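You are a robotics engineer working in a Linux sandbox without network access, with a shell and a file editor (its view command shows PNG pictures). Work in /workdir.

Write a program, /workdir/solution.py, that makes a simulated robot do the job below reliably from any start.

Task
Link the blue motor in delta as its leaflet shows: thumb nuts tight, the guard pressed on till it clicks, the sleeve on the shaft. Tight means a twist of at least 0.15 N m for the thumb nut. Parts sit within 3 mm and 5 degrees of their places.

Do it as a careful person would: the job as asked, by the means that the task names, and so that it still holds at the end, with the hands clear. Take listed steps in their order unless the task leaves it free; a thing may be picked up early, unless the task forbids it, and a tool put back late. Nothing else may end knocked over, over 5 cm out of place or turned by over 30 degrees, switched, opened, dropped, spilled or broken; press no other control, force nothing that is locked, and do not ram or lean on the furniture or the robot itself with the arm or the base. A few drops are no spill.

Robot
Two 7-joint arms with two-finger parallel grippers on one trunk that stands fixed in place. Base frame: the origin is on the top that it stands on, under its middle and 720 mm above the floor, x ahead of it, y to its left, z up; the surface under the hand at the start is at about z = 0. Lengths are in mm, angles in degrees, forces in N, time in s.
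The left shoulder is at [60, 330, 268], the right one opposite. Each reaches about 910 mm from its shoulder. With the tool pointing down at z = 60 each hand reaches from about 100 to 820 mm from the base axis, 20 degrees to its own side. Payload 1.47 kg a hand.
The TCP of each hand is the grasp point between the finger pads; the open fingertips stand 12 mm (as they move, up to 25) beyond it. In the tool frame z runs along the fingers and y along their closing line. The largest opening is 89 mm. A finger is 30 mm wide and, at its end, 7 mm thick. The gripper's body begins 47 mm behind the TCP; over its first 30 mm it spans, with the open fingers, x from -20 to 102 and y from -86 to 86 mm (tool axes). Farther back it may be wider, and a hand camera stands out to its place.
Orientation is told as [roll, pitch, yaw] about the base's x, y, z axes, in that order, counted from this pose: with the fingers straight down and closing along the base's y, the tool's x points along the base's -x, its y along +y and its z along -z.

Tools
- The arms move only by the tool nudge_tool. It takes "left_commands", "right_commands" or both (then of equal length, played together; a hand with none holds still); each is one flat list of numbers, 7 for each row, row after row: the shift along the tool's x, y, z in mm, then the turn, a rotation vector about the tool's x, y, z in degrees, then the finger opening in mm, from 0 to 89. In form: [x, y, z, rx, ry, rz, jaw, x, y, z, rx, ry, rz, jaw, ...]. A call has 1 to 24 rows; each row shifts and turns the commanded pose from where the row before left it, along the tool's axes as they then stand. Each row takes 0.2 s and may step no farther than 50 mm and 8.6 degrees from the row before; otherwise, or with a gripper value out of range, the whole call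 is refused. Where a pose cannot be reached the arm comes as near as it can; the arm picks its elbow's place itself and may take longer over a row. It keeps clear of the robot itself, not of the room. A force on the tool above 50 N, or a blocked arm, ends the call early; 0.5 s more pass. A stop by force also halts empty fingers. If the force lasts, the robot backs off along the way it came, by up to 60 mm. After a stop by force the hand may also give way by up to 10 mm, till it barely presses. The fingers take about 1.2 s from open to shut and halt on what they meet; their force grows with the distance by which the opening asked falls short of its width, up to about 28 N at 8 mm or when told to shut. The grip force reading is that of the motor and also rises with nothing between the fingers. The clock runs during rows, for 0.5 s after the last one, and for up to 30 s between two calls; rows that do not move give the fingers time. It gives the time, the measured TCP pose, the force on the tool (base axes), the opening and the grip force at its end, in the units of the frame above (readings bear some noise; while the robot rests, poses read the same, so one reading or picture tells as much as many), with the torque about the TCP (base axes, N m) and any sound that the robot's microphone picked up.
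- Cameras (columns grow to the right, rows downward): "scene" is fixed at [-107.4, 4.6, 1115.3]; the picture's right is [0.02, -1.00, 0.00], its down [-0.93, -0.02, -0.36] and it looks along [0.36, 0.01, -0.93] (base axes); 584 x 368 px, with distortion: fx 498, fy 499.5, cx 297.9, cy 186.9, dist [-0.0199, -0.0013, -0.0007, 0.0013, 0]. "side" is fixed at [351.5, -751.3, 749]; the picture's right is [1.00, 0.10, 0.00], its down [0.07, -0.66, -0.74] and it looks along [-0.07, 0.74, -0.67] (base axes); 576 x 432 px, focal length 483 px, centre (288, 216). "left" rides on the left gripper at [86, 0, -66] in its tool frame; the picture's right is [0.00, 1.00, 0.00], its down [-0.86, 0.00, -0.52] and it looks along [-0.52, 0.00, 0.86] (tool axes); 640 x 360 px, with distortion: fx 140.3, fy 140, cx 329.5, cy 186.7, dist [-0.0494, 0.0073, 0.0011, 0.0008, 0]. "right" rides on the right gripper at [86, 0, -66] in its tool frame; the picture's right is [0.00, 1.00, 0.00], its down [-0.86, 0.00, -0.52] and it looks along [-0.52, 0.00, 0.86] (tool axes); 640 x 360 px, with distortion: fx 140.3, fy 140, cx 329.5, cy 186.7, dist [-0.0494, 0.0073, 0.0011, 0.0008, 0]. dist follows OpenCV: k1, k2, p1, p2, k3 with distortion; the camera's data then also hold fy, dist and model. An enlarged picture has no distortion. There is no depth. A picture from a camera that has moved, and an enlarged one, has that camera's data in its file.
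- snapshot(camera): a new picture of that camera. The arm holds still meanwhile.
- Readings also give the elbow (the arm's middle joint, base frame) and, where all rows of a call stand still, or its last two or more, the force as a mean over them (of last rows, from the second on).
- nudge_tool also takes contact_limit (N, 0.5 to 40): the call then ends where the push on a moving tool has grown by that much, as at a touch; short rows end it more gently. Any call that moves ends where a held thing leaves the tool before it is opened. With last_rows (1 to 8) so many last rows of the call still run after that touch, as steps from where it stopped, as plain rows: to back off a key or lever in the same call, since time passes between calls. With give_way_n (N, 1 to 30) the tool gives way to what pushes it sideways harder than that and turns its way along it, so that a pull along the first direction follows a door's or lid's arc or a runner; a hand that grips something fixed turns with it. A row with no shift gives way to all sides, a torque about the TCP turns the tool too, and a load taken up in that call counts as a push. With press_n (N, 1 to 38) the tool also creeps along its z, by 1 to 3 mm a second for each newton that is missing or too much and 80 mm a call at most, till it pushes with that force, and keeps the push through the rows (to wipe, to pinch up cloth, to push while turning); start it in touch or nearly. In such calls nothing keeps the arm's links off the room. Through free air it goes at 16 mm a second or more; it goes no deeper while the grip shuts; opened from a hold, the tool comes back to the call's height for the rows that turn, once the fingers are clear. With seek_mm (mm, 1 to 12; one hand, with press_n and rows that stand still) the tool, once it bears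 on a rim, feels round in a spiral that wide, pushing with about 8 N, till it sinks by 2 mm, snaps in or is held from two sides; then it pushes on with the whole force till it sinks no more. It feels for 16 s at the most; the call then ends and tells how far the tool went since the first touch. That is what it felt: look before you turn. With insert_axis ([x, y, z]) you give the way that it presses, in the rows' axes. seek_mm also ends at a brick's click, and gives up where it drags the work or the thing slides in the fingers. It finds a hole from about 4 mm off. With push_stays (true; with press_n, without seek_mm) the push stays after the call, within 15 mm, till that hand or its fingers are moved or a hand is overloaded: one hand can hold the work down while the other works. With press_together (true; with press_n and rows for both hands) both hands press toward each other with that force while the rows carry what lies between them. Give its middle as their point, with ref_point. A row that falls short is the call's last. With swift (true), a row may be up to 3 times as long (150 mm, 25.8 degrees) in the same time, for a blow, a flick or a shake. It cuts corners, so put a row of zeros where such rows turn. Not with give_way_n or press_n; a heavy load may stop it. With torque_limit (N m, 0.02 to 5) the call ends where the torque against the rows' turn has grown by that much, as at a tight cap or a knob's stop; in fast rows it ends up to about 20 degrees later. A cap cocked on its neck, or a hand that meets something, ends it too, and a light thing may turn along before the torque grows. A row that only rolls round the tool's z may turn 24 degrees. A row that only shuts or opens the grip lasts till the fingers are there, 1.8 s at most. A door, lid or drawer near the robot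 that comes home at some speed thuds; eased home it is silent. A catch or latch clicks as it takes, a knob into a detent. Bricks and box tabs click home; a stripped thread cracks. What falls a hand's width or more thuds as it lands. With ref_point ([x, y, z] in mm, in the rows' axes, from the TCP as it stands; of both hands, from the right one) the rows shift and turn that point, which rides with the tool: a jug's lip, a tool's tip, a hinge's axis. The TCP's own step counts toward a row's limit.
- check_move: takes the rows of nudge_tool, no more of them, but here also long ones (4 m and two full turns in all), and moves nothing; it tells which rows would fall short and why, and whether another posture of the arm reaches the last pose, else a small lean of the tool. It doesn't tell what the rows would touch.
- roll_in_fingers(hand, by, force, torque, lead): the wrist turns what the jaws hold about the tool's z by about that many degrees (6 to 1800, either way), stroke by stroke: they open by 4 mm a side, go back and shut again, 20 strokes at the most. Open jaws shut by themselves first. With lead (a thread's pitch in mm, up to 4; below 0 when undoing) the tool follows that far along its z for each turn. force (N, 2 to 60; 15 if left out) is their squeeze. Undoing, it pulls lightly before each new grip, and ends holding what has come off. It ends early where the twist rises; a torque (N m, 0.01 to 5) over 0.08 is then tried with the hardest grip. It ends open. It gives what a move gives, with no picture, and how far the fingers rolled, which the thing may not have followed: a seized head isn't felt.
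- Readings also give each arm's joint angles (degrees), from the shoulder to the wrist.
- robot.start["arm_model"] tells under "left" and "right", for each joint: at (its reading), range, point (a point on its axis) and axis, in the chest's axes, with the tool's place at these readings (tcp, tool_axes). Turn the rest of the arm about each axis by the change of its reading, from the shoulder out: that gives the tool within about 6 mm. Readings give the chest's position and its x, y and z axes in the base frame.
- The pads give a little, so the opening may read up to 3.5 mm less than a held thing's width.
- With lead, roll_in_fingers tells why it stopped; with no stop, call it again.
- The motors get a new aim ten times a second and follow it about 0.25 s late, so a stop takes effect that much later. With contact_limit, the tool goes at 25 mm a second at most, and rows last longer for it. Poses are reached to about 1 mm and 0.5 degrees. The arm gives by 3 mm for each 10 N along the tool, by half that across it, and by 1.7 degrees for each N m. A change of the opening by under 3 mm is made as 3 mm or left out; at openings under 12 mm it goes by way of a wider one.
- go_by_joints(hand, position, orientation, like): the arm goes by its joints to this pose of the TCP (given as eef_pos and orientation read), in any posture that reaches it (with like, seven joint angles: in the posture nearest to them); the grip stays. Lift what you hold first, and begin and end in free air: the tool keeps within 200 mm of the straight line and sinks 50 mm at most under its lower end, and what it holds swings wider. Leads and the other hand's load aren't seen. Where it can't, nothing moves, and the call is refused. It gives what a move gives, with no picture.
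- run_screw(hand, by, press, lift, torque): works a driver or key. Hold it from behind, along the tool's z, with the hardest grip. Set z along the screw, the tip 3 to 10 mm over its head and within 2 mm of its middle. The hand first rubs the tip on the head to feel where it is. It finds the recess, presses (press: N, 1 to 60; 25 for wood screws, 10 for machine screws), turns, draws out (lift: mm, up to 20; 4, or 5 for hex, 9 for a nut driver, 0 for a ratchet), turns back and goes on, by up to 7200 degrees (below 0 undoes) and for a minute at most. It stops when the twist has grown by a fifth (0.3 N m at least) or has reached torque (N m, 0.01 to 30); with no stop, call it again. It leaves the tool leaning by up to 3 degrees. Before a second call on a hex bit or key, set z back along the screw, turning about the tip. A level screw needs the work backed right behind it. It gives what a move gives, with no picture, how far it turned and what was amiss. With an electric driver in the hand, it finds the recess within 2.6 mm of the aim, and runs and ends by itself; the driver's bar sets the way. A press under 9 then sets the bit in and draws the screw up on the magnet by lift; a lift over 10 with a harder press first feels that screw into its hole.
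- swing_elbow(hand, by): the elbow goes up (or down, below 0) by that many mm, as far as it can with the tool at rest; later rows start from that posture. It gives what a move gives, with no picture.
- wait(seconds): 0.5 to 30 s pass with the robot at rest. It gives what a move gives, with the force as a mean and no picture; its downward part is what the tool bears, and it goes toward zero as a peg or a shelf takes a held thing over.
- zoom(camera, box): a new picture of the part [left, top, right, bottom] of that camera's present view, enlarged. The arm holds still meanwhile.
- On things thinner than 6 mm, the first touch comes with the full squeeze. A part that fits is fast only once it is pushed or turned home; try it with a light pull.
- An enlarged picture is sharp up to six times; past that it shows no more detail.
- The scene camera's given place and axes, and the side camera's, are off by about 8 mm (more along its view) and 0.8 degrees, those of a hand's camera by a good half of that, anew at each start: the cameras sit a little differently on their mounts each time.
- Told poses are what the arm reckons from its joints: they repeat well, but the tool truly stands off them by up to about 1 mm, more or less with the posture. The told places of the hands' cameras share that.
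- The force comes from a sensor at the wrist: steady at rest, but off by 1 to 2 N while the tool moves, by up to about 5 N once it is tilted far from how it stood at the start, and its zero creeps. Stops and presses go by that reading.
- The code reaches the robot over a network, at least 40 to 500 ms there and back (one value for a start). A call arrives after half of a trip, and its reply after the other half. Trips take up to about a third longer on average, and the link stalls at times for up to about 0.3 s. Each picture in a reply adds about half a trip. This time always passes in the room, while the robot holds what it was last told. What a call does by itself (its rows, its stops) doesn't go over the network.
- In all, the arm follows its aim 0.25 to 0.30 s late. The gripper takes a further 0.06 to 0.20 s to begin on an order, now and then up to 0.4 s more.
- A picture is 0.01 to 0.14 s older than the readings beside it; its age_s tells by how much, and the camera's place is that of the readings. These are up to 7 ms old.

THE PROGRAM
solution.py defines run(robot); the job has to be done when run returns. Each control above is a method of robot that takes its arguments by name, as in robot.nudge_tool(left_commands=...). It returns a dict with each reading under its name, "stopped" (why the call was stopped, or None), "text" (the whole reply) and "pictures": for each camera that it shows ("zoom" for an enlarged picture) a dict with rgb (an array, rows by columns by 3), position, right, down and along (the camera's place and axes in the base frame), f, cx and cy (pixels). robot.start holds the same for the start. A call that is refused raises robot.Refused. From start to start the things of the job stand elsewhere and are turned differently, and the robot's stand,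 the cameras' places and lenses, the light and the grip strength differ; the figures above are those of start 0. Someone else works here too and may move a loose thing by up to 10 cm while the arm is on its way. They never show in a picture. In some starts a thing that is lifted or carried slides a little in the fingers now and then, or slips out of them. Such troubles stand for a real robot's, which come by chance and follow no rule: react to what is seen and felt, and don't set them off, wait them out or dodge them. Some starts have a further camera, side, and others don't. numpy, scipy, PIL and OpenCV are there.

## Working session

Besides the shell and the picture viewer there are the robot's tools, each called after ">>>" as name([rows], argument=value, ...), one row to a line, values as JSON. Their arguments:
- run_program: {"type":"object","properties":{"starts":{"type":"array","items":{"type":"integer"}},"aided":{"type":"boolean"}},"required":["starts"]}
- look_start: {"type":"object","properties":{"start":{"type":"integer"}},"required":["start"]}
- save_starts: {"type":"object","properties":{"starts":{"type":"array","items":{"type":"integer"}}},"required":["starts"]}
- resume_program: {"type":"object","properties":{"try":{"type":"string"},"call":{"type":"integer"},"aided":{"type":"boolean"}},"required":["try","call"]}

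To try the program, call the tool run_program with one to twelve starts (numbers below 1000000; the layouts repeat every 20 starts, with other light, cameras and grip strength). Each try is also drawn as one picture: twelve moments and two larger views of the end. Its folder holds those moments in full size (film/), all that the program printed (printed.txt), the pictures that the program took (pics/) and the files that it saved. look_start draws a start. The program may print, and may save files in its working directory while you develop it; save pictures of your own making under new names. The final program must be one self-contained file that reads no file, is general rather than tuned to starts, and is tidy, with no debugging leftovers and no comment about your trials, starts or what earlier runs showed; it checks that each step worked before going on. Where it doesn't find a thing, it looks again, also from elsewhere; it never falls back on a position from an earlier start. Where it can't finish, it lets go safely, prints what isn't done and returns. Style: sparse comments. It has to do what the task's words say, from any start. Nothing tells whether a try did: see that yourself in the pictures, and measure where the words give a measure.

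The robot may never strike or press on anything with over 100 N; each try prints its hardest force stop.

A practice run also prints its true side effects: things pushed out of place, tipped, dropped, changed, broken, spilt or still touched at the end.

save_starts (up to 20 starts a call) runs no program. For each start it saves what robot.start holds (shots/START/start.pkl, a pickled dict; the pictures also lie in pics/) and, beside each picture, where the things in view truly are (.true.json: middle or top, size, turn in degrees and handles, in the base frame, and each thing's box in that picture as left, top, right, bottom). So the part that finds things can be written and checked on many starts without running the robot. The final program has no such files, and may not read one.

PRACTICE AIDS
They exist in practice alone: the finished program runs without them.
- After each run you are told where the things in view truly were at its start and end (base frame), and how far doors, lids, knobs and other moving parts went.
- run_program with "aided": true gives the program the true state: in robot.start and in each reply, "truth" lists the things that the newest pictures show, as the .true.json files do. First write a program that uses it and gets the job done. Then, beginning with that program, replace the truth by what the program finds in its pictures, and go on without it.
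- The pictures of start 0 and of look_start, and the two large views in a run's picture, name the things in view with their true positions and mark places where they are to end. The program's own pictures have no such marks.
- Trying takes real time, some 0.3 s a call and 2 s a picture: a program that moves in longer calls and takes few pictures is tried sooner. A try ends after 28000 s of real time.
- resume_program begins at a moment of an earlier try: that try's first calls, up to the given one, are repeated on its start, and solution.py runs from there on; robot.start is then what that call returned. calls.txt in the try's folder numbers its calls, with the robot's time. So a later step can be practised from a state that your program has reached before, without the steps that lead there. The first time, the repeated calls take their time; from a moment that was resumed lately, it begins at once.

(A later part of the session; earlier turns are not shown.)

```bash
cd /workdir; cat src/d_arm.py src/e_room.py
```

```text
# ---------------------------------------------------------------- arms

MOUNT = frame((86, 0, -66.7), np.c_[Y, [-0.856, 0, -0.517], [-0.517, 0, 0.856]])
WRIST = (0, 0, -247)
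GIVE = np.array([0.15, 0.15, 0.3])
TRAVEL_Z = 280
# Nearer to the shoulder than this, the wrist gets there only with the elbow swung aside.
CRAMPED = 215


class Arm:
    """One arm; `pose` is where its tool reads to be, `aim` where it is commanded."""

    def __init__(self, robot, name):
        self.robot, self.name = robot, name
        self.side = 1 if name == 'left' else -1
        self.shoulder = np.array([60, 330 * self.side, 268.0])
        self.mount, self.white = MOUNT, np.ones(3, np.float32)
        self.lens = View(robot.start['pictures'][name])
        self.read(robot.start)
        self.aim, self.jaw, self.rest = self.pose, self.opening, self.force
        self.adrift = self.touching = self.parked = False
        self.grasp = None

    def read(self, reply):
        def reading(key):
            return np.array(reply[f'{self.name}_{key}'], float)
        axes = Rotation.from_euler('xyz', reading('orientation'), degrees=True).as_matrix()
        self.pose = frame(reading('eef_pos'), axes @ np.diag([-1, 1, -1]))
        self.force, self.twist = reading('force'), reading('ft_torque')[2]
        self.elbow = reading('elbow')
        self.opening, self.wound = float(reading('opening')), self.side * reading('joint angles')[6]
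        self.stopped, self.heard = reply.get('stopped'), str(reply.get('heard') or '')

    def commands(self, rows):
        return {f'{self.name}_commands': [float(value) for row in rows for value in row]}

    def rows(self, way, step=48, degrees=8.4):
        rows, pose = [], self.aim
        for goal in way:
            change = inv(pose) @ goal
            count = int(max(norm(change[:3, 3]) / step, norm(rotvec(change)) / degrees) + 0.999)
            stride, spin = (goal - pose)[:3, 3] / max(count, 1), rotvec(change) / max(count, 1)
            for _ in range(count):
                rows.append([*(pose[:3, :3].T @ stride), *spin, self.jaw])
                pose = frame(stride) @ pose @ turn(spin)
        return rows or [[0] * 6 + [self.jaw]]

    def play(self, rows, **options):
        """Runs rows and keeps track of the commanded pose; false if they were cut short."""
        for first in range(0, len(rows), 24):
            chunk = rows[first:first + 24]
            self.read(self.robot.nudge_tool(**self.commands(chunk), **options))
            for row in chunk:
                self.aim = self.aim @ frame(row[:3]) @ turn(row[3:6])
            miss = inv(self.aim) @ self.pose
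            load = self.pose[:3, :3].T @ (self.force - self.rest)
            short = 0
            if self.stopped or 'press_n' in options:
                self.aim, self.adrift = self.pose @ frame(-GIVE * load), True
            elif norm(load) < 4 or not self.touching:
                short = norm(miss[:3, 3]) - 6 * self.adrift
                gain = 1 if self.adrift or short > 3 else 0.3
                self.aim = self.aim @ frame(gain * miss[:3, 3]) @ turn(rotvec(miss), gain)
                self.adrift = False
            if self.stopped or short > 6:
                return False
            if not self.touching:
                self.rest = self.force
        return True

    def move(self, *way, step=48, **options):
        return self.play(self.rows(way, step), **options)

    def touch(self, goal, limit=6, step=3):
        """Goes slowly and stops at a touch; true if it got there."""
        self.touching = True
        return self.move(goal, step=step, contact_limit=limit)

    def press(self, way, force, seconds=1, **options):
        self.touching = True
        axis = [float(value) for value in self.pose[:3, :3].T @ way]
        self.play([[0] * 6 + [self.jaw]] * (5 * seconds), press_n=force, insert_axis=axis, **options)

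    def ease(self):
        """Takes the push off without moving what is touched."""
        if gap(self.aim, self.pose) > 1.2:
            self.move(self.pose, step=4)

    def leave(self, *way):
        done = self.move(*way, step=20)
        self.touching, self.rest = False, self.force
        return done

    def grip(self, jaw):
        self.jaw = jaw
        return self.play([[0] * 6 + [jaw]])

    def roll(self, degrees, rate=24, sink=0.0, **options):
        count = max(1, int(abs(degrees) / rate + 0.99))
        return self.play([[0, 0, sink / count, 0, 0, degrees / count, self.jaw]] * count, **options)

    def swing_elbow(self, by):
        with contextlib.suppress(self.robot.Refused):
            self.read(self.robot.swing_elbow(hand=self.name, by=float(by)))
            self.aim, self.adrift = self.pose, True

    def raise_elbow(self):
        aside = unit(np.cross(apply(self.pose, WRIST) - self.shoulder, Z))
        if abs((self.elbow - self.shoulder) @ aside) > 70 or self.elbow[2] < 400:
            self.swing_elbow(300)

    def stretch(self, pose):
        return norm(apply(pose, WRIST) - self.shoulder)

    def holds(self, width):
        return width - 5 < self.opening < width + 4

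    def reaches(self, way):
        try:
            reply = self.robot.check_move(**self.commands(self.rows(way, 1000, 170)))
        except self.robot.Refused:
            return False
        return not reply.get(f'{self.name} hand would fall short')

    def winding(self, pose):
        """The camera's bearing from the way out of the shoulder; the wrist ends near 180."""
        return wrap(bearing(pose) - heading(pose[:3, 3] - self.shoulder))

    def comfort(self, pose):
        """A rough cost of going to that pose, infinite where it is out of reach."""
        stretch = self.stretch(pose)
        if not 176 < stretch < 730:
            return np.inf
        away = norm(rotvec(inv(self.pose) @ pose)) + gap(self.pose, pose) / 4
        beyond = max(0, -self.side * pose[1, 3] - 40)
        other = norm((apply(pose, WRIST) - self.shoulder * (1, -1, 1))[:2])
        return (max(0, 270 - stretch) + max(0, stretch - 600) + beyond) / 150 + stretch / 3000 \
            + (max(0, CRAMPED + 5 - stretch) + max(0, 280 - other)) / 20 \
            + (self.winding(pose) / 170) ** 4 + 0.25 * away / (away + 40) + 0.2 * self.parked

    def crossing(self, goal, height):
        """A way from over the tool to over the goal, round the shoulder, in the wrist's range."""
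        wound = self.wound + wrap(self.winding(self.aim) - self.wound)
        unwind = self.winding(goal) - wound
        ends = [np.array([*pose[:2, 3], max(pose[2, 3], height)]) for pose in (self.aim, goal)]
        least = min(280, *(norm((end - self.shoulder)[:2]) for end in ends))
        leans = [rotvec(swing(-Z, pose[:3, 2])) for pose in (self.aim, goal)]
        way = []
        for t in np.linspace(0, 1, int(max(abs(unwind) / 48, norm(ends[1] - ends[0]) / 140)) + 2):
            out = ends[0] + t * (ends[1] - ends[0]) - self.shoulder
            out[:2] *= max(1, least / norm(out[:2]))
            way.append(frame(self.shoulder + out) @ turn(leans[0] + t * (leans[1] - leans[0]))
                       @ pointing_down((0, 0, 0), heading(out) + wound + t * unwind))
        return way

    def zoom(self, point, span):
        """A picture of about that many mm from top to bottom round the point."""
        local = apply(inv(self.pose @ self.mount), point)
        size = np.array(self.lens.rgb.shape[1::-1])
        half = size / np.clip(size[1] * norm(local) / self.lens.focal[1] / span, 1.5, 6) / 2
        centre = np.clip(self.lens.pixels(local), half, size - half)
        box = [int(round(edge)) for edge in (*(centre - half), *(centre + half))]
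        reply = self.robot.zoom(camera=self.name, box=box)
        return View(reply['pictures']['zoom'], self, self.pose)


# ---------------------------------------------------------------- room for the hand

MOTOR = [Solid(apply(turn(X, -90), lathe([(20, -100), (50, -91), (66, -74), (69, -60), (69, 100),
                                          (55, 112), (20, 116)], y=79, sides=16))),
         Solid(block((-48, -65, -60), (48, 65, -4))),
         Solid(block((-69, -62, BOARD), (69, 62, BOARD + 16))),
         SHAFT[0].moved(SHAFT_TIP)]
GROUND = [Solid(block((-125, -380, TABLE - 20), (135, 360, BOARD))),
          Solid(block((-900, -1200, TABLE - 300), (900, 1200, TABLE)))]
WALL = [Solid(block((350, -1200, TABLE), (450, 1200, 900)))]
BASES = [Solid(lathe([(64, 0), (64, 16), (46, 150), (46, 220)], 60, y, 12)) for y in (-330, 330)]
MAST = [Solid(lathe([(46, 0), (46, 87)], sides=12)), Solid(block((-130, -25, 87), (72, 25, 107))),
        Solid(lathe([(22, 107)], -3, sides=8) + lathe([(22, 700)], -145, sides=8))]
STAND = [Solid(np.r_[SHEET, SHEET * (1.45, 1, 0)] * (1, 1.03, 1))]
ANY_STAND = [Solid(STAND[0].points * (1, 4, 1))]


def lattice(*axes):
    return np.array(list(itertools.product(*axes)), float)


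@functools.lru_cache
def finger_points(opening):
    half, tip = opening / 2, fingertip(opening)
    points = np.r_[lattice((-13, -6.5, 0, 6.5, 13), (half, half + 7), [tip]),
                   lattice((-15, 15), (half, half + 7), tip - np.array([2, 9, 16, 26])),
                   lattice((-9, 0, 9), [half + 14], tip - np.array([9, 20]))]
    return np.r_[points, points * (1, -1, 1)]


@functools.lru_cache
def hand_points(opening):
    """Points on the finger links, the gripper's body, its boxes and the wrist."""
    half, tip, knuckle = opening / 2, fingertip(opening), 54 + 0.36 * opening
    parts = [lattice((-15, 15), [half + 7], [tip - 38]), lattice((-13, 13), [half + 18], [tip - 45]),
             lattice((-9, 9), [half + 32], [tip - 60]), lattice((-7, 7), [knuckle], (-43, -50)),
             lattice((-55, -40), (0, 16), (-82, -100, -120))]
    parts += [lattice([x], (0, 12), [z]) for x, z in
              ((75, -77), (95, -66), (103, -76), (111, -87), (91, -99), (60, -102))]
    for z in (-48, -65, -82, -100, -125, -150):
        back, front, side = (np.interp(z, (-150, -48), ends)
                             for ends in ((-36, -20), (37, 30), (47, 53)))
        parts.append([(x, y, z) for x, y in ((back, 0), (back, 18), (back, 36), (-15, side),
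                                             (0, side), (15, side), (front - 5, 42), (front, 30),
                                             (front, 15), (front, 0))])
    points = np.concatenate(parts)
    wrist = lathe([(52, -165), (44, -200), (44, -250), (40, -295)], sides=12)
    return np.unique(np.r_[points, points * (1, -1, 1), wrist], axis=0)


def sweep(points, poses, step=20):
    """The points at every stage of a way through the poses."""
    stages = [poses[0]]
    for start, goal in zip(poses, poses[1:]):
        spin = rotvec(inv(start) @ goal)
        for t in np.linspace(0, 1, int(max(gap(start, goal) / step, norm(spin) / 12)) + 2)[1:]:
            stages.append(frame(t * (goal - start)[:3, 3]) @ start @ turn(spin, t))
    return np.array([apply(stage, points) for stage in stages])


class Room:
    """What the hand has to keep clear of, from (solids, pose, margin) triples."""

    def __init__(self, obstacles):
        self.planes, bounds = [], []
        for solids, pose, margin in obstacles:
            for solid in solids:
                if solid.planes is not None:
                    self.planes.append(solid.planes @ inv(pose) - (0, 0, 0, margin))
                    points = apply(pose, solid.points)
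                    bounds.append((points.min(0) - margin, points.max(0) + margin))
        self.low, self.high = np.array(bounds).transpose(1, 0, 2)

    def clearance(self, points, most=20.0):
        flat = points.reshape(-1, 3)
        room, low, high = np.full(len(flat), float(most)), self.low - most, self.high + most
        for k in np.flatnonzero(((low < flat.max(0)) & (high > flat.min(0))).all(1)):
            near, planes = ((flat > low[k]) & (flat < high[k])).all(1), self.planes[k]
            room[near] = np.minimum(room[near], (flat[near] @ planes[:, :3].T + planes[:, 3]).max(1))
        return room.reshape(points.shape[:-1])

    def crowding(self, points, least=4):
        """The cost of how near each set of hand points comes to things."""
        room = self.clearance(points).min(-1)
        return np.where(room < least, np.inf, np.maximum(0, 16 - room) ** 2 / 100)

    def strain(self, arm, tool):
        """The cost of the arm's posture, infinite if its forearm would be in the way."""
        wrist, z = apply(tool, WRIST), tool[:3, 2]
        back = (arm.shoulder - wrist) * (1, 1, 0)
        joint = wrist + 76 * unit(back - z * (back @ z) + 1e-3 * Z)
        forearm = joint + np.outer((0, 0.2, 0.4), arm.shoulder + 250 * Z - joint)
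        outside = norm((forearm - arm.shoulder)[:, :2], axis=1) > 160
        return np.inf if any(outside & (self.clearance(forearm, 70) < 60)) else arm.comfort(tool)

    def passage(self, way, opening, least=4):
        """The cost of taking the hand along that way."""
        if self.clearance(sweep(finger_points(opening), way, 8), 3).min() < 0.3:
            return np.inf
        return self.crowding(sweep(hand_points(opening), way), least).max()


# ---------------------------------------------------------------- ways to hold a part

class Hold:
    """Two faces to close on: their normal, their distance, and points midway between them."""

    def __init__(self, axis, width, patch, depth, price=0.0, seats=True, avoid=()):
        self.axis, self.width, self.patch, self.depth = axis, width, patch, depth
        self.price, self.seats, self.avoid = price, seats, avoid
        self.opening = round(width + 10)


def across(yaw):
    return apply(turn(Z, yaw), Y)


def round_holds(width, low, high, depth):
    patch = lattice([0], [0], np.linspace(low, high, 9))
    return [Hold(across(yaw), width, patch, depth) for yaw in range(0, 180, 15)]


FACE = lattice(np.linspace(-6, 6, 5), [0], np.linspace(4, 9.5, 4))
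DISC = np.array(lathe([(5, 0)], sides=8))
HOLDS = {
    'link': [Hold(Y, 14.8, FACE, 4.2)]
    + [Hold(across(yaw), width, apply(turn(Z, yaw), FACE), 3.7, price, False, LINK[1:2])
       for yaw, width, price in ((90, 16, 0), (20, 18.5, 1), (45, 20.5, 1), (70, 19, 1),
                                 (-20, 18.5, 1), (-45, 20.5, 1), (-70, 19, 1))]
    + [Hold(X, 56, lattice([0], np.linspace(-6, 6, 9), [0.85]), 5, 1, False)],
    'nut': round_holds(20.5, 12, 22, 6)
    + [Hold(apply(turn(X, yaw), Z), width, DISC + 11.5 * Z, 6, price, False)
       for yaw, width, price in ((0, 23, 0.3), (-15, 25.5, 1.5), (15, 25.5, 1.5),
                                 (-75, 22.5, 2), (75, 22.5, 2))],
    'sleeve': round_holds(21.8, 16, 30, 5)
    + [Hold(Z, 32.7, DISC + 16.3 * Z, 6, 0.3, False)],
    'guard': round_holds(25.7, 47, 56, 10.5)}
# The angles from upright at which a part may be let go: the work left then, and the longest drop.
RELEASES = {'link': {0: (1, 5), 20: (1.4, 4), 40: (1.9, 3), 90: (4, 2)},
            'nut': {0: (1, 2), 90: (3.5, 8), 180: (7, 1)},
            'sleeve': {90: (1, 2), 0: (3, 1), 180: (3, 1)},
            'guard': {0: (1, 2)}}
STEEPEST = {'link': 42, 'nut': 47, 'sleeve': 32, 'guard': 12}
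SYMMETRY = {'link': 180, 'nut': 30, 'sleeve': 15, 'guard': 180}


class Part:
    def __init__(self, kind, pose):
        self.kind, self.model = kind, MODELS[kind]
        self.failures, self.missed = 0, []
        self.put(pose)

    def put(self, pose):
        if self.kind in ('nut', 'sleeve'):
            pose = pose @ turn(Z, heading(pose[2, :2]))
        self.pose, self.centre = pose, middle(self.kind, pose)
        self.tilt = angle(pose[:3, 2], Z)


class Grasp:
    """A tool pose round a part; `held` is the part's pose in the tool once the jaws are shut."""

    def __init__(self, arm, part, hold, tool):
        self.arm, self.part, self.kind, self.hold, self.tool = arm, part, part.kind, hold, tool
        self.hover, self.found = None, inv(tool) @ part.pose
        axis, centre = self.found[:3, :3] @ hold.axis, apply(self.found, hold.patch.mean(0))
        self.held = frame(centre * (1, 0, 1)) @ swing(axis, Y * np.sign(axis[1])) \
            @ frame(-centre) @ self.found


def hand_axes(part, hold):
    """Ways to turn the tool to the hold, each as (cost, axes before the lean, lean)."""
    true = part.pose[:3, :3] @ hold.axis
    if abs(true[2]) > (0.6 if part.kind == 'link' or part.tilt < 45 else 0.3):
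        return
    for skew in (0, -5, 5, -10, 10, -15, 15, -20, 20) if part.kind != 'guard' else (0,):
        y = apply(turn(unit(np.cross(true, Z)), skew), true)
        z = unit(y * y[2] - Z)
        axes = np.c_[np.cross(y, z), y, z]
        square = heading(-part.pose[:3, 2] @ axes[:, ::-2])
        leans = [0, -6, 6, -12, 12, -18, 18, -24, 24, -35, 35, -45, 45, -52, 52, -58, 58]
        for lean, way in itertools.product(leans + [square] * bool(2 < abs(square) < 55), (1, -1)):
            cost = hold.price + abs(skew) / 20 + (skew / 12) ** 2 + abs(y[2]) + abs(lean) / 45
            yield cost, axes * (way, way, 1), lean * way


def place_pads(part, hold, axes, room):
    """The tool pose with these axes that covers the hold best, and its cost."""
    tip, centre = fingertip(hold.width), apply(part.pose, hold.patch.mean(0))
    hand = hand_points(hold.opening) @ axes.T
    if room.clearance(centre - (tip - hold.depth) * axes[:, 2] + hand, 0).min() < -9:
        return None, np.inf
    offsets = lattice((0, -4, 4, -8, 8, -12, 12), [0], tip - hold.depth + np.arange(-1.5, 4, 1.5))
    origins = (centre - offsets @ axes.T)[:, None]
    patch = (apply(part.pose, hold.patch) - origins) @ axes
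    cover = np.clip(np.minimum(14.5 - np.abs(patch[..., 0]), tip - patch[..., 2]) / 2.5, 0, 1).mean(1)
    pads = origins + np.r_[finger_points(hold.opening), finger_points(hold.width + 2)] @ axes.T
    spare = room.clearance(pads, 3).min(1)
    for solid in hold.avoid:
        spare = np.minimum(spare, solid.distance(apply(inv(part.pose), pads)).min(1) + 0.3)
    costs = 3 * (1 - cover) + 0.25 * np.maximum(0, 2.4 - spare) + 0.02 * np.abs(offsets[:, 0]) \
        + 0.05 * np.abs(offsets[:, 2] - tip + hold.depth)
    costs[(spare < 0.9) | (cover < 0.45)] = np.inf
    left = costs < np.inf
    if left.any():
        costs[left] += room.crowding(origins[left] + hand)
    return frame(origins[costs.argmin(), 0], axes), costs.min()


def releases(grasp):
    """Ways to let the part go on a floor at z = 0, cheapest first, as (cost, tool pose)."""
    down = pointing_down((0, 0, 0), 0)
    axes = (down @ grasp.held)[:3, :3]
    aside = Y if grasp.kind == 'link' else unit((axes[2] + 0.2 * axes[0]) * (1, 1, 0) + 1e-6 * X)
    found = []
    for tilt, (left, drop) in RELEASES[grasp.kind].items():
        for signed in np.radians(sorted({tilt, wrap(-tilt)})):
            tool = swing(axes @ (Z * np.cos(signed) + aside * np.sin(signed)), Z) @ down
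            tool = shift(z=-apply(tool @ grasp.held, corners(grasp.kind))[:, 2].min()) @ tool
            lift = max(0, 1 - apply(tool, finger_points(grasp.hold.opening))[:, 2].min())
            body = apply(tool, hand_points(grasp.hold.opening))[:, 2].min() + lift
            if tool[2, 2] < -0.48 and lift <= drop and body > 8:
                found.append((left + 0.15 * lift + 0.3 * (1 + tool[2, 2]), shift(z=lift) @ tool))
    return sorted(found, key=lambda way: way[0])


def seatings(grasp, seat, room, reserve=0):
    """Tool poses that bring the held part to its seat, cheapest first, as (cost, tool pose)."""
    found = []
    if not grasp.hold.seats or grasp.kind == 'sleeve' and grasp.arm.side > 0:
        return found
    for yaw in range(0, 360, SYMMETRY[grasp.kind]):
        tool = seat @ turn(Z, yaw) @ inv(grasp.held)
        lean = angle(tool[:3, 2], -Z)
        if lean < STEEPEST[grasp.kind] - reserve:
            way = [tool, frame(30 * seat[:3, 2]) @ tool]
            cost = room.strain(grasp.arm, tool) + lean / 90 + 3 * abs(tool[2, 1]) \
                + room.passage(way, round(grasp.hold.width + 6), 3 + reserve) / 2
            found += [(cost, tool)] * bool(cost < np.inf)
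    return sorted(found, key=lambda way: way[0])


def pusher(point, way, lean):
    """The tool pose at which the shut fingertips push that way on the point."""
    return pointing_down(point, heading(-way)) @ turn(Y, -lean) @ shift(14, 0, -24)


def grasps(arms, parts, seat, room_for):
    """All workable grasps of these parts, cheapest first; each is worked out only in its turn."""
    queue, count = [], itertools.count()

    def later(cost, step, *arguments):
        if cost < np.inf:
            heapq.heappush(queue, (cost, next(count), step, arguments))

    def turn_hand(cost, part):
        room = room_for(part)
        for hold in HOLDS[part.kind]:
            for extra, axes, lean in hand_axes(part, hold):
                later(cost + extra, set_pads, part, hold, axes, lean, room)

    def set_pads(cost, part, hold, axes, lean, room):
        tool, extra = place_pads(part, hold, axes @ turn(Y, lean)[:3, :3], room)
        if extra < np.inf:
            extra += 3 * sum(norm(rotvec(inv(tool) @ other)) < 11 for other in part.missed)
            for arm in arms:
                later(cost + extra + room.strain(arm, tool), foresee,
                      Grasp(arm, part, hold, tool), room)

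    def foresee(cost, grasp, room):
        for back in (unit(Z - grasp.tool[:3, 2]), -grasp.tool[:3, 2], Z):
            grasp.hover = frame(60 * back) @ grasp.tool
            extra = room.passage([grasp.tool, grasp.hover, shift(z=100) @ grasp.hover],
                                 grasp.hold.opening) / 2
            if extra < np.inf:
                ways = seatings(grasp, seat, room, 5) + [(way[0] + 2,) for way in releases(grasp)]
                return later(cost + extra + min((way[0] for way in ways), default=np.inf),
                             None, grasp)

    for rank, part in enumerate(parts):
        later(0.5 * rank + 2 * part.failures, turn_hand, part)
    while queue:
        cost, _, step, arguments = heapq.heappop(queue)
        if step:
            step(cost, *arguments)
        else:
            yield cost, arguments[0]
```

```bash
cd /workdir; cat src/f_bench.py
```

```text
# ---------------------------------------------------------------- moving and looking

class Unfinished(Exception):
    pass


# Looks at the plate that calibrate a hand's camera: bearing, pitch, roll and distance.
CALIBRATION = ((110, 0, 0, 120), (50, 25, 0, 90), (0, -20, 0, 85), (-50, 0, 20, 85),
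               (-110, 0, 0, 70))
# Places to look down from, in the motor's frame; the first six cover the board.
LOOKOUTS = [(0, 320), (0, -320), (-135, 90), (135, 90), (-135, -130), (135, -130)] \
    + list(itertools.product((-200, 40, 250), (-540, -330, 330, 540))) + [(-250, 60)]

# The merit at which a fitted shape counts as a part, at first and when none is left.
SURE, LIKELY = 0.6, 0.47


class Bench:
    """What is known of the things on the bench, and the arms' moves and looks among them."""

    def __init__(self, robot):
        self.robot = robot
        self.arms = [Arm(robot, 'left'), Arm(robot, 'right')]
        self.parts, self.assembly, self.overviews = [], list(PLATE), []
        self.wanted, self.least_merit = set(MODELS), SURE
        self.set_motor((300, 0, PLATE_Z))

    def set_motor(self, position):
        self.motor = frame(position)
        self.leaflet = (ANY_STAND, self.motor @ shift(172, 0, TABLE), 4)

    def fixtures(self):
        return [(BASES, np.eye(4), 22), (MAST, np.eye(4), 3), (MOTOR + WALL, self.motor, 0),
                self.leaflet]

    def loose(self, but=None):
        return [(part.model, part.pose, 1) for part in self.parts if part is not but]

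    def room(self, but=None):
        cradle = 4.2 if but and but.kind == 'sleeve' else 0
        return Room(self.fixtures() + self.loose(but)
                    + [(self.assembly, self.motor, 0), (GROUND, self.motor, cradle)])

    def go(self, arm, goal, then=()):
        """Takes the tool there by the lowest clear way; false if it did not arrive."""
        for other in self.arms:
            if other is not arm and not other.parked:
                self.park(other)
        return self.travel(arm, goal, then)

    def travel(self, arm, goal, then=(), heights=(0, 130, 225, TRAVEL_Z)):
        room, opening = self.room(), round(max(arm.opening, arm.jaw))
        points = np.r_[hand_points(opening), finger_points(opening)]
        if arm.grasp:
            points = np.r_[points, apply(arm.grasp.held, corners(arm.grasp.kind))]
        if gap(arm.aim, goal) < 12 and norm(rotvec(inv(arm.aim) @ goal)) < 10:
            return arm.reaches([goal, *then]) and arm.move(goal)
        arm.raise_elbow()
        for height in heights:
            way = arm.crossing(goal, height)
            if height < TRAVEL_Z and room.clearance(sweep(points, way), 30).min() < 25:
                continue
            if not arm.reaches([*way, goal, *then]):
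                continue
            drops = np.linspace(0, gap(way[-1], goal), 25)
            near = room.clearance(apply(way[-1], points) - drops[:, None, None] * Z).min(1) < 16
            arm.parked = False
            if not near.any():
                return arm.move(*way, goal)
            above = shift(z=-drops[max(0, near.argmax() - 1)]) @ way[-1]
            if not arm.move(*way, above):
                return False
            if arm.move(goal, contact_limit=8):
                return True
            arm.leave(above)
            return False
        return False

    def park(self, arm):
        rest = pointing_down((150, 600 * arm.side, TRAVEL_Z + 10), 20 * arm.side)
        if not self.travel(arm, rest, heights=(TRAVEL_Z, 225, 130)):
            self.travel(arm, pointing_down((330, 250 * arm.side, TRAVEL_Z), 0))
            self.travel(arm, rest, heights=[TRAVEL_Z])
        arm.raise_elbow()
        arm.parked = True

    def nearest_arms(self, point):
        return sorted(self.arms, key=lambda arm: abs(norm((point - arm.shoulder)[:2]) - 380))

    def get_ready(self):
        """Finds the motor, calibrates both cameras on its plate and surveys the board."""
        place = find_plate([View(picture) for picture in self.robot.start['pictures'].values()])
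        for arm in self.arms:
            arm.move(frame((*arm.aim[:2, 3], TRAVEL_Z + 10), arm.aim[:3, :3]))
        for arm, lookout in zip(self.arms, LOOKOUTS):
            for attempt in range(4):
                if place is not None and self.calibrate(arm, place):
                    break
                place = self.seek_motor(attempt)
            else:
                raise Unfinished('the motor was not found')
            place = self.motor[:3, 3]
            self.look_from(lookout, [arm])

    def seek_motor(self, attempt):
        arm = self.arms[attempt % 2]
        self.set_motor((350, 0, PLATE_Z))
        self.go(arm, pointing_down((250, (100 + 60 * attempt) * arm.side, 300), 90 * arm.side))
        views = [View(self.robot.snapshot(camera=arm.name)['pictures'][arm.name])]
        self.park(arm)
        return find_plate(views + [View(self.robot.snapshot(camera='scene')['pictures']['scene'])])

    def calibrate(self, arm, place):
        if not self.overviews:
            self.set_motor(place)
        views, out = [], heading(place - arm.shoulder)
        for yaw, pitch, roll, distance in CALIBRATION[::arm.side]:
            if self.go(arm, pointing_down(place, out - yaw) @ turn(Y, pitch) @ turn(X, roll)
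                       @ shift(-25, 0, -distance)):
                views.append(arm.zoom(place, 1.1 * (distance + 90)))
        plate, sightings = frame(place), []
        for radius in (30, 8):
            found = [(view, *track(PLATE, plate, view, radius)) for view in views]
            sightings = [(view, pose) for view, pose, share in found if share > 0.6]
            if len(sightings) < 2:
                return False
            arm.mount, plate = adjust_mount(sightings)
        if len(sightings) < 3:
            return False
        self.motor = plate
        face = apply(plate, [lattice((-8, 0, 8), range(-50, 51, 5), [0])])
        cream = np.median([view.sample(view.project(face)) for view, _ in sightings], (0, 1, 2))
        tint = arm.white * cream / (1, 0.9, 0.76)
        arm.white = np.float32(tint / tint.mean())
        return True

    def find_leaflet(self):
        scene = [(MOTOR, self.motor)]
        poses = [fit(LEAFLET, self.motor @ shift(172, y, TABLE), self.overviews,
                     (4, 30, 0, 0, 0, 1), (20, 14, 10, 6, 4, 2, 2), scene=scene)
                 for y in range(-200, 201, 25)]
        scores = [np.mean([relief(LEAFLET, pose, view, scene) for view in self.overviews])
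                  for pose in poses]
        if max(scores) > 0.5:
            self.leaflet = (STAND, poses[np.argmax(scores)], 2)

    def look_from(self, lookout, arms=None):
        point = apply(self.motor, (*lookout, BOARD + 10))
        x, y = np.clip(point[0], 170, self.motor[0, 3] + 170), np.clip(point[1], -640, 640)
        for arm in arms or self.nearest_arms(point):
            arm.jaw = 89
            tool = pointing_down((x, y - 86 * arm.side, TRAVEL_Z + 5), 90 * arm.side)
            tool[0, 3] += 130 * (norm((tool[:3, 3] - arm.shoulder)[:2]) < 200)
            if self.go(arm, tool):
                centre = point - 60 * arm.side * Y
                view = arm.zoom(centre, 440)
                if len(self.overviews) < 2:
                    self.overviews.append(view)
                    self.find_leaflet()
                self.notice(view, centre, 300)
                return

    def search(self, wanted, lookouts):
        """Looks from place to place till the wanted numbers of parts are known."""
        for lookout in [*lookouts, None]:
            if all(sum(part.kind == kind and part.failures < 4 for part in self.parts) >= count
                   for kind, count in wanted.items()):
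                return True
            if lookout is not None:
                self.look_from(lookout)
        return False

    def notice(self, view, centre, radius):
        """Takes a closer look at each unexplained spot of the view and notes what it is."""
        fixed, looks = [(solids, pose) for solids, pose, _ in self.fixtures()], 0
        for name, point in spots(view, centre, radius):
            under = view.at_height(view.project(point), point[2] - 12)
            known = [(solids, pose) for solids, pose, _ in self.loose()]
            known.append((self.assembly[len(PLATE):], self.motor))
            kinds = [kind for kind in SPOTS[name][-1] if kind in self.wanted]
            if not kinds or looks > 20 or self.shaded(point) \
                    or blocked(point[None], view, fixed)[0] or blocked(under[None], view, known)[0]:
                continue
            close, looks = view.arm.zoom(point, 150), looks + 1
            found = [(kind, *self.examine(kind, close, point)) for kind in kinds]
            kind, pose, worth = max(found, key=lambda entry: entry[2])
            part = Part(kind, pose)
            if worth > self.least_merit and not self.shaded(part.centre) \
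                    and all(norm(part.centre - other.centre) > 14 for other in self.parts):
                self.parts.append(part)

    def shaded(self, point):
        """Whether the point lies under the motor, where shadows look like nuts."""
        x, y, z = apply(inv(self.motor), point)
        return abs(x) < 72 and -105 < y < 122 and z < -30

    def floors(self, point):
        """The heights on which a part near that point may lie."""
        local = apply(inv(self.motor), point)
        edge = min(local[0] + 125, 135 - local[0], local[1] + 380, 360 - local[1])
        if local[2] > -30:
            heights = [0, 11]
        else:
            heights = [BOARD] * bool(edge > -30) + [TABLE] * bool(edge < 30)
        return self.motor[2, 3] + np.array(heights)

    def examine(self, kind, view, point, guess=None):
        """The pose and merit of such a part near that point."""
        scene, floors = [(MOTOR, self.motor), (self.assembly, self.motor)], self.floors(point)
        found = [identify(kind, view, view.project(point), floor, scene) for floor in floors]
        if guess is not None:
            pose, _ = track(MODELS[kind], guess, view, 10, scene=scene)
            found.append((pose, merit(kind, pose, view, scene) - 0.05))
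        if point[2] < 100:
            found = [self.set_down(kind, *pair, view, floors) for pair in found]
        return max(found, key=lambda pair: pair[1])

    def set_down(self, kind, pose, worth, view, floors):
        """Slides a pose along the line of sight onto a floor; one that can't be loses merit."""
        gaps = floors - apply(pose, corners(kind))[:, 2].min()
        rise, ray = gaps[np.abs(gaps).argmin()], middle(kind, pose) - view.pose[:3, 3]
        if abs(rise) < 4.7:
            pose = frame(ray * rise / ray[2]) @ pose
        points = apply(inv(self.motor) @ pose, corners(kind))
        if points[:, 2].min() > BOARD - 4:
            error = GROUND[0].distance(np.array([*points.mean(0)[:2], TABLE]))
        else:
            error = -GROUND[0].distance(points).min()
        return pose, worth - np.clip((error - 3) / 40, 0, 0.1)

    def recheck(self, arm, part):
        """Measures the part from close by; if it has gone, looks round and returns false."""
        heart = apply(part.pose, part.model[0].points.mean(0))
        view = arm.zoom(part.centre, 210 if part.kind == 'guard' else 90)
        pose, worth = self.examine(part.kind, view, heart, part.pose)
        if worth > self.least_merit:
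            part.put(pose)
            return True
        self.look_again(part)
        return False

    def look_again(self, part):
        """Forgets the part and looks round where it was."""
        self.parts.remove(part)
        if part.centre[2] > 100:
            self.look_over_plate(self.nearest_arms(part.centre))
        else:
            self.look_from(apply(inv(self.motor), part.centre)[:2])
        for other in self.parts:
            if norm(other.centre - part.centre) < 14:
                other.failures, other.missed = part.failures + 1, part.missed

    def sight_motor(self, arm):
        """Measures the plate anew, which has some play; false if it does not show."""
        scene = [(arm.grasp.part.model, arm.pose @ arm.grasp.held)] if arm.grasp else []
        view = arm.zoom(self.motor[:3, 3], 165)
        for radius in (5, 25):
            pose, share = track(self.assembly, self.motor, view, radius, (9, 9, 2, 0, 0, 4),
                                scene=scene)
            if share > 0.55:
                self.motor = pose
                return True
        return False

    def look_at_plate(self, arms):
        for arm in arms:
            place = apply(self.motor, (0, 0, 95))
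            for yaw in (0, 60, -60):
                tool = pointing_down(place, heading(place - arm.shoulder) + yaw) @ shift(-30)
                if self.go(arm, tool) and self.sight_motor(arm):
                    return arm
        raise Unfinished('the terminal plate does not show')

    def look_over_plate(self, arms):
        if 'guard' in self.wanted:
            arm = self.look_at_plate(arms)
            top = apply(self.motor, (0, 0, 12))
            self.notice(arm.zoom(top, 200), top, 75)

    def sight_held(self, arm):
        """Measures how the part lies in the fingers; false if they no longer hold it."""
        grasp = arm.grasp
        if arm.opening < 9:
            return False
        view = arm.zoom(middle(grasp.kind, arm.pose @ grasp.held),
                        210 if grasp.kind == 'guard' else 75)
        model, axes = grasp.part.model, arm.pose[:3, :3]
        grip = apply(grasp.held, grasp.hold.patch.mean(0))
        leeway = (1.5, 0.3, 2, 1, 6, 8 if grasp.kind == 'guard' or not grasp.hold.seats else 1)
        guesses = [grasp.held] + [frame(grip) @ turn(Y, pitch) @ frame(-grip) @ grasp.held
                                  for pitch in (-12, 12, -28, 28)] + [grasp.found]
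        best = 0.5
        for guess in guesses:
            pose, share = track(model, arm.pose @ guess, view, 9, leeway, axes)
            if share > best:
                best, grasp.held = share + 0.03, inv(arm.pose) @ pose
            if best > 0.83:
                break
        return True
```

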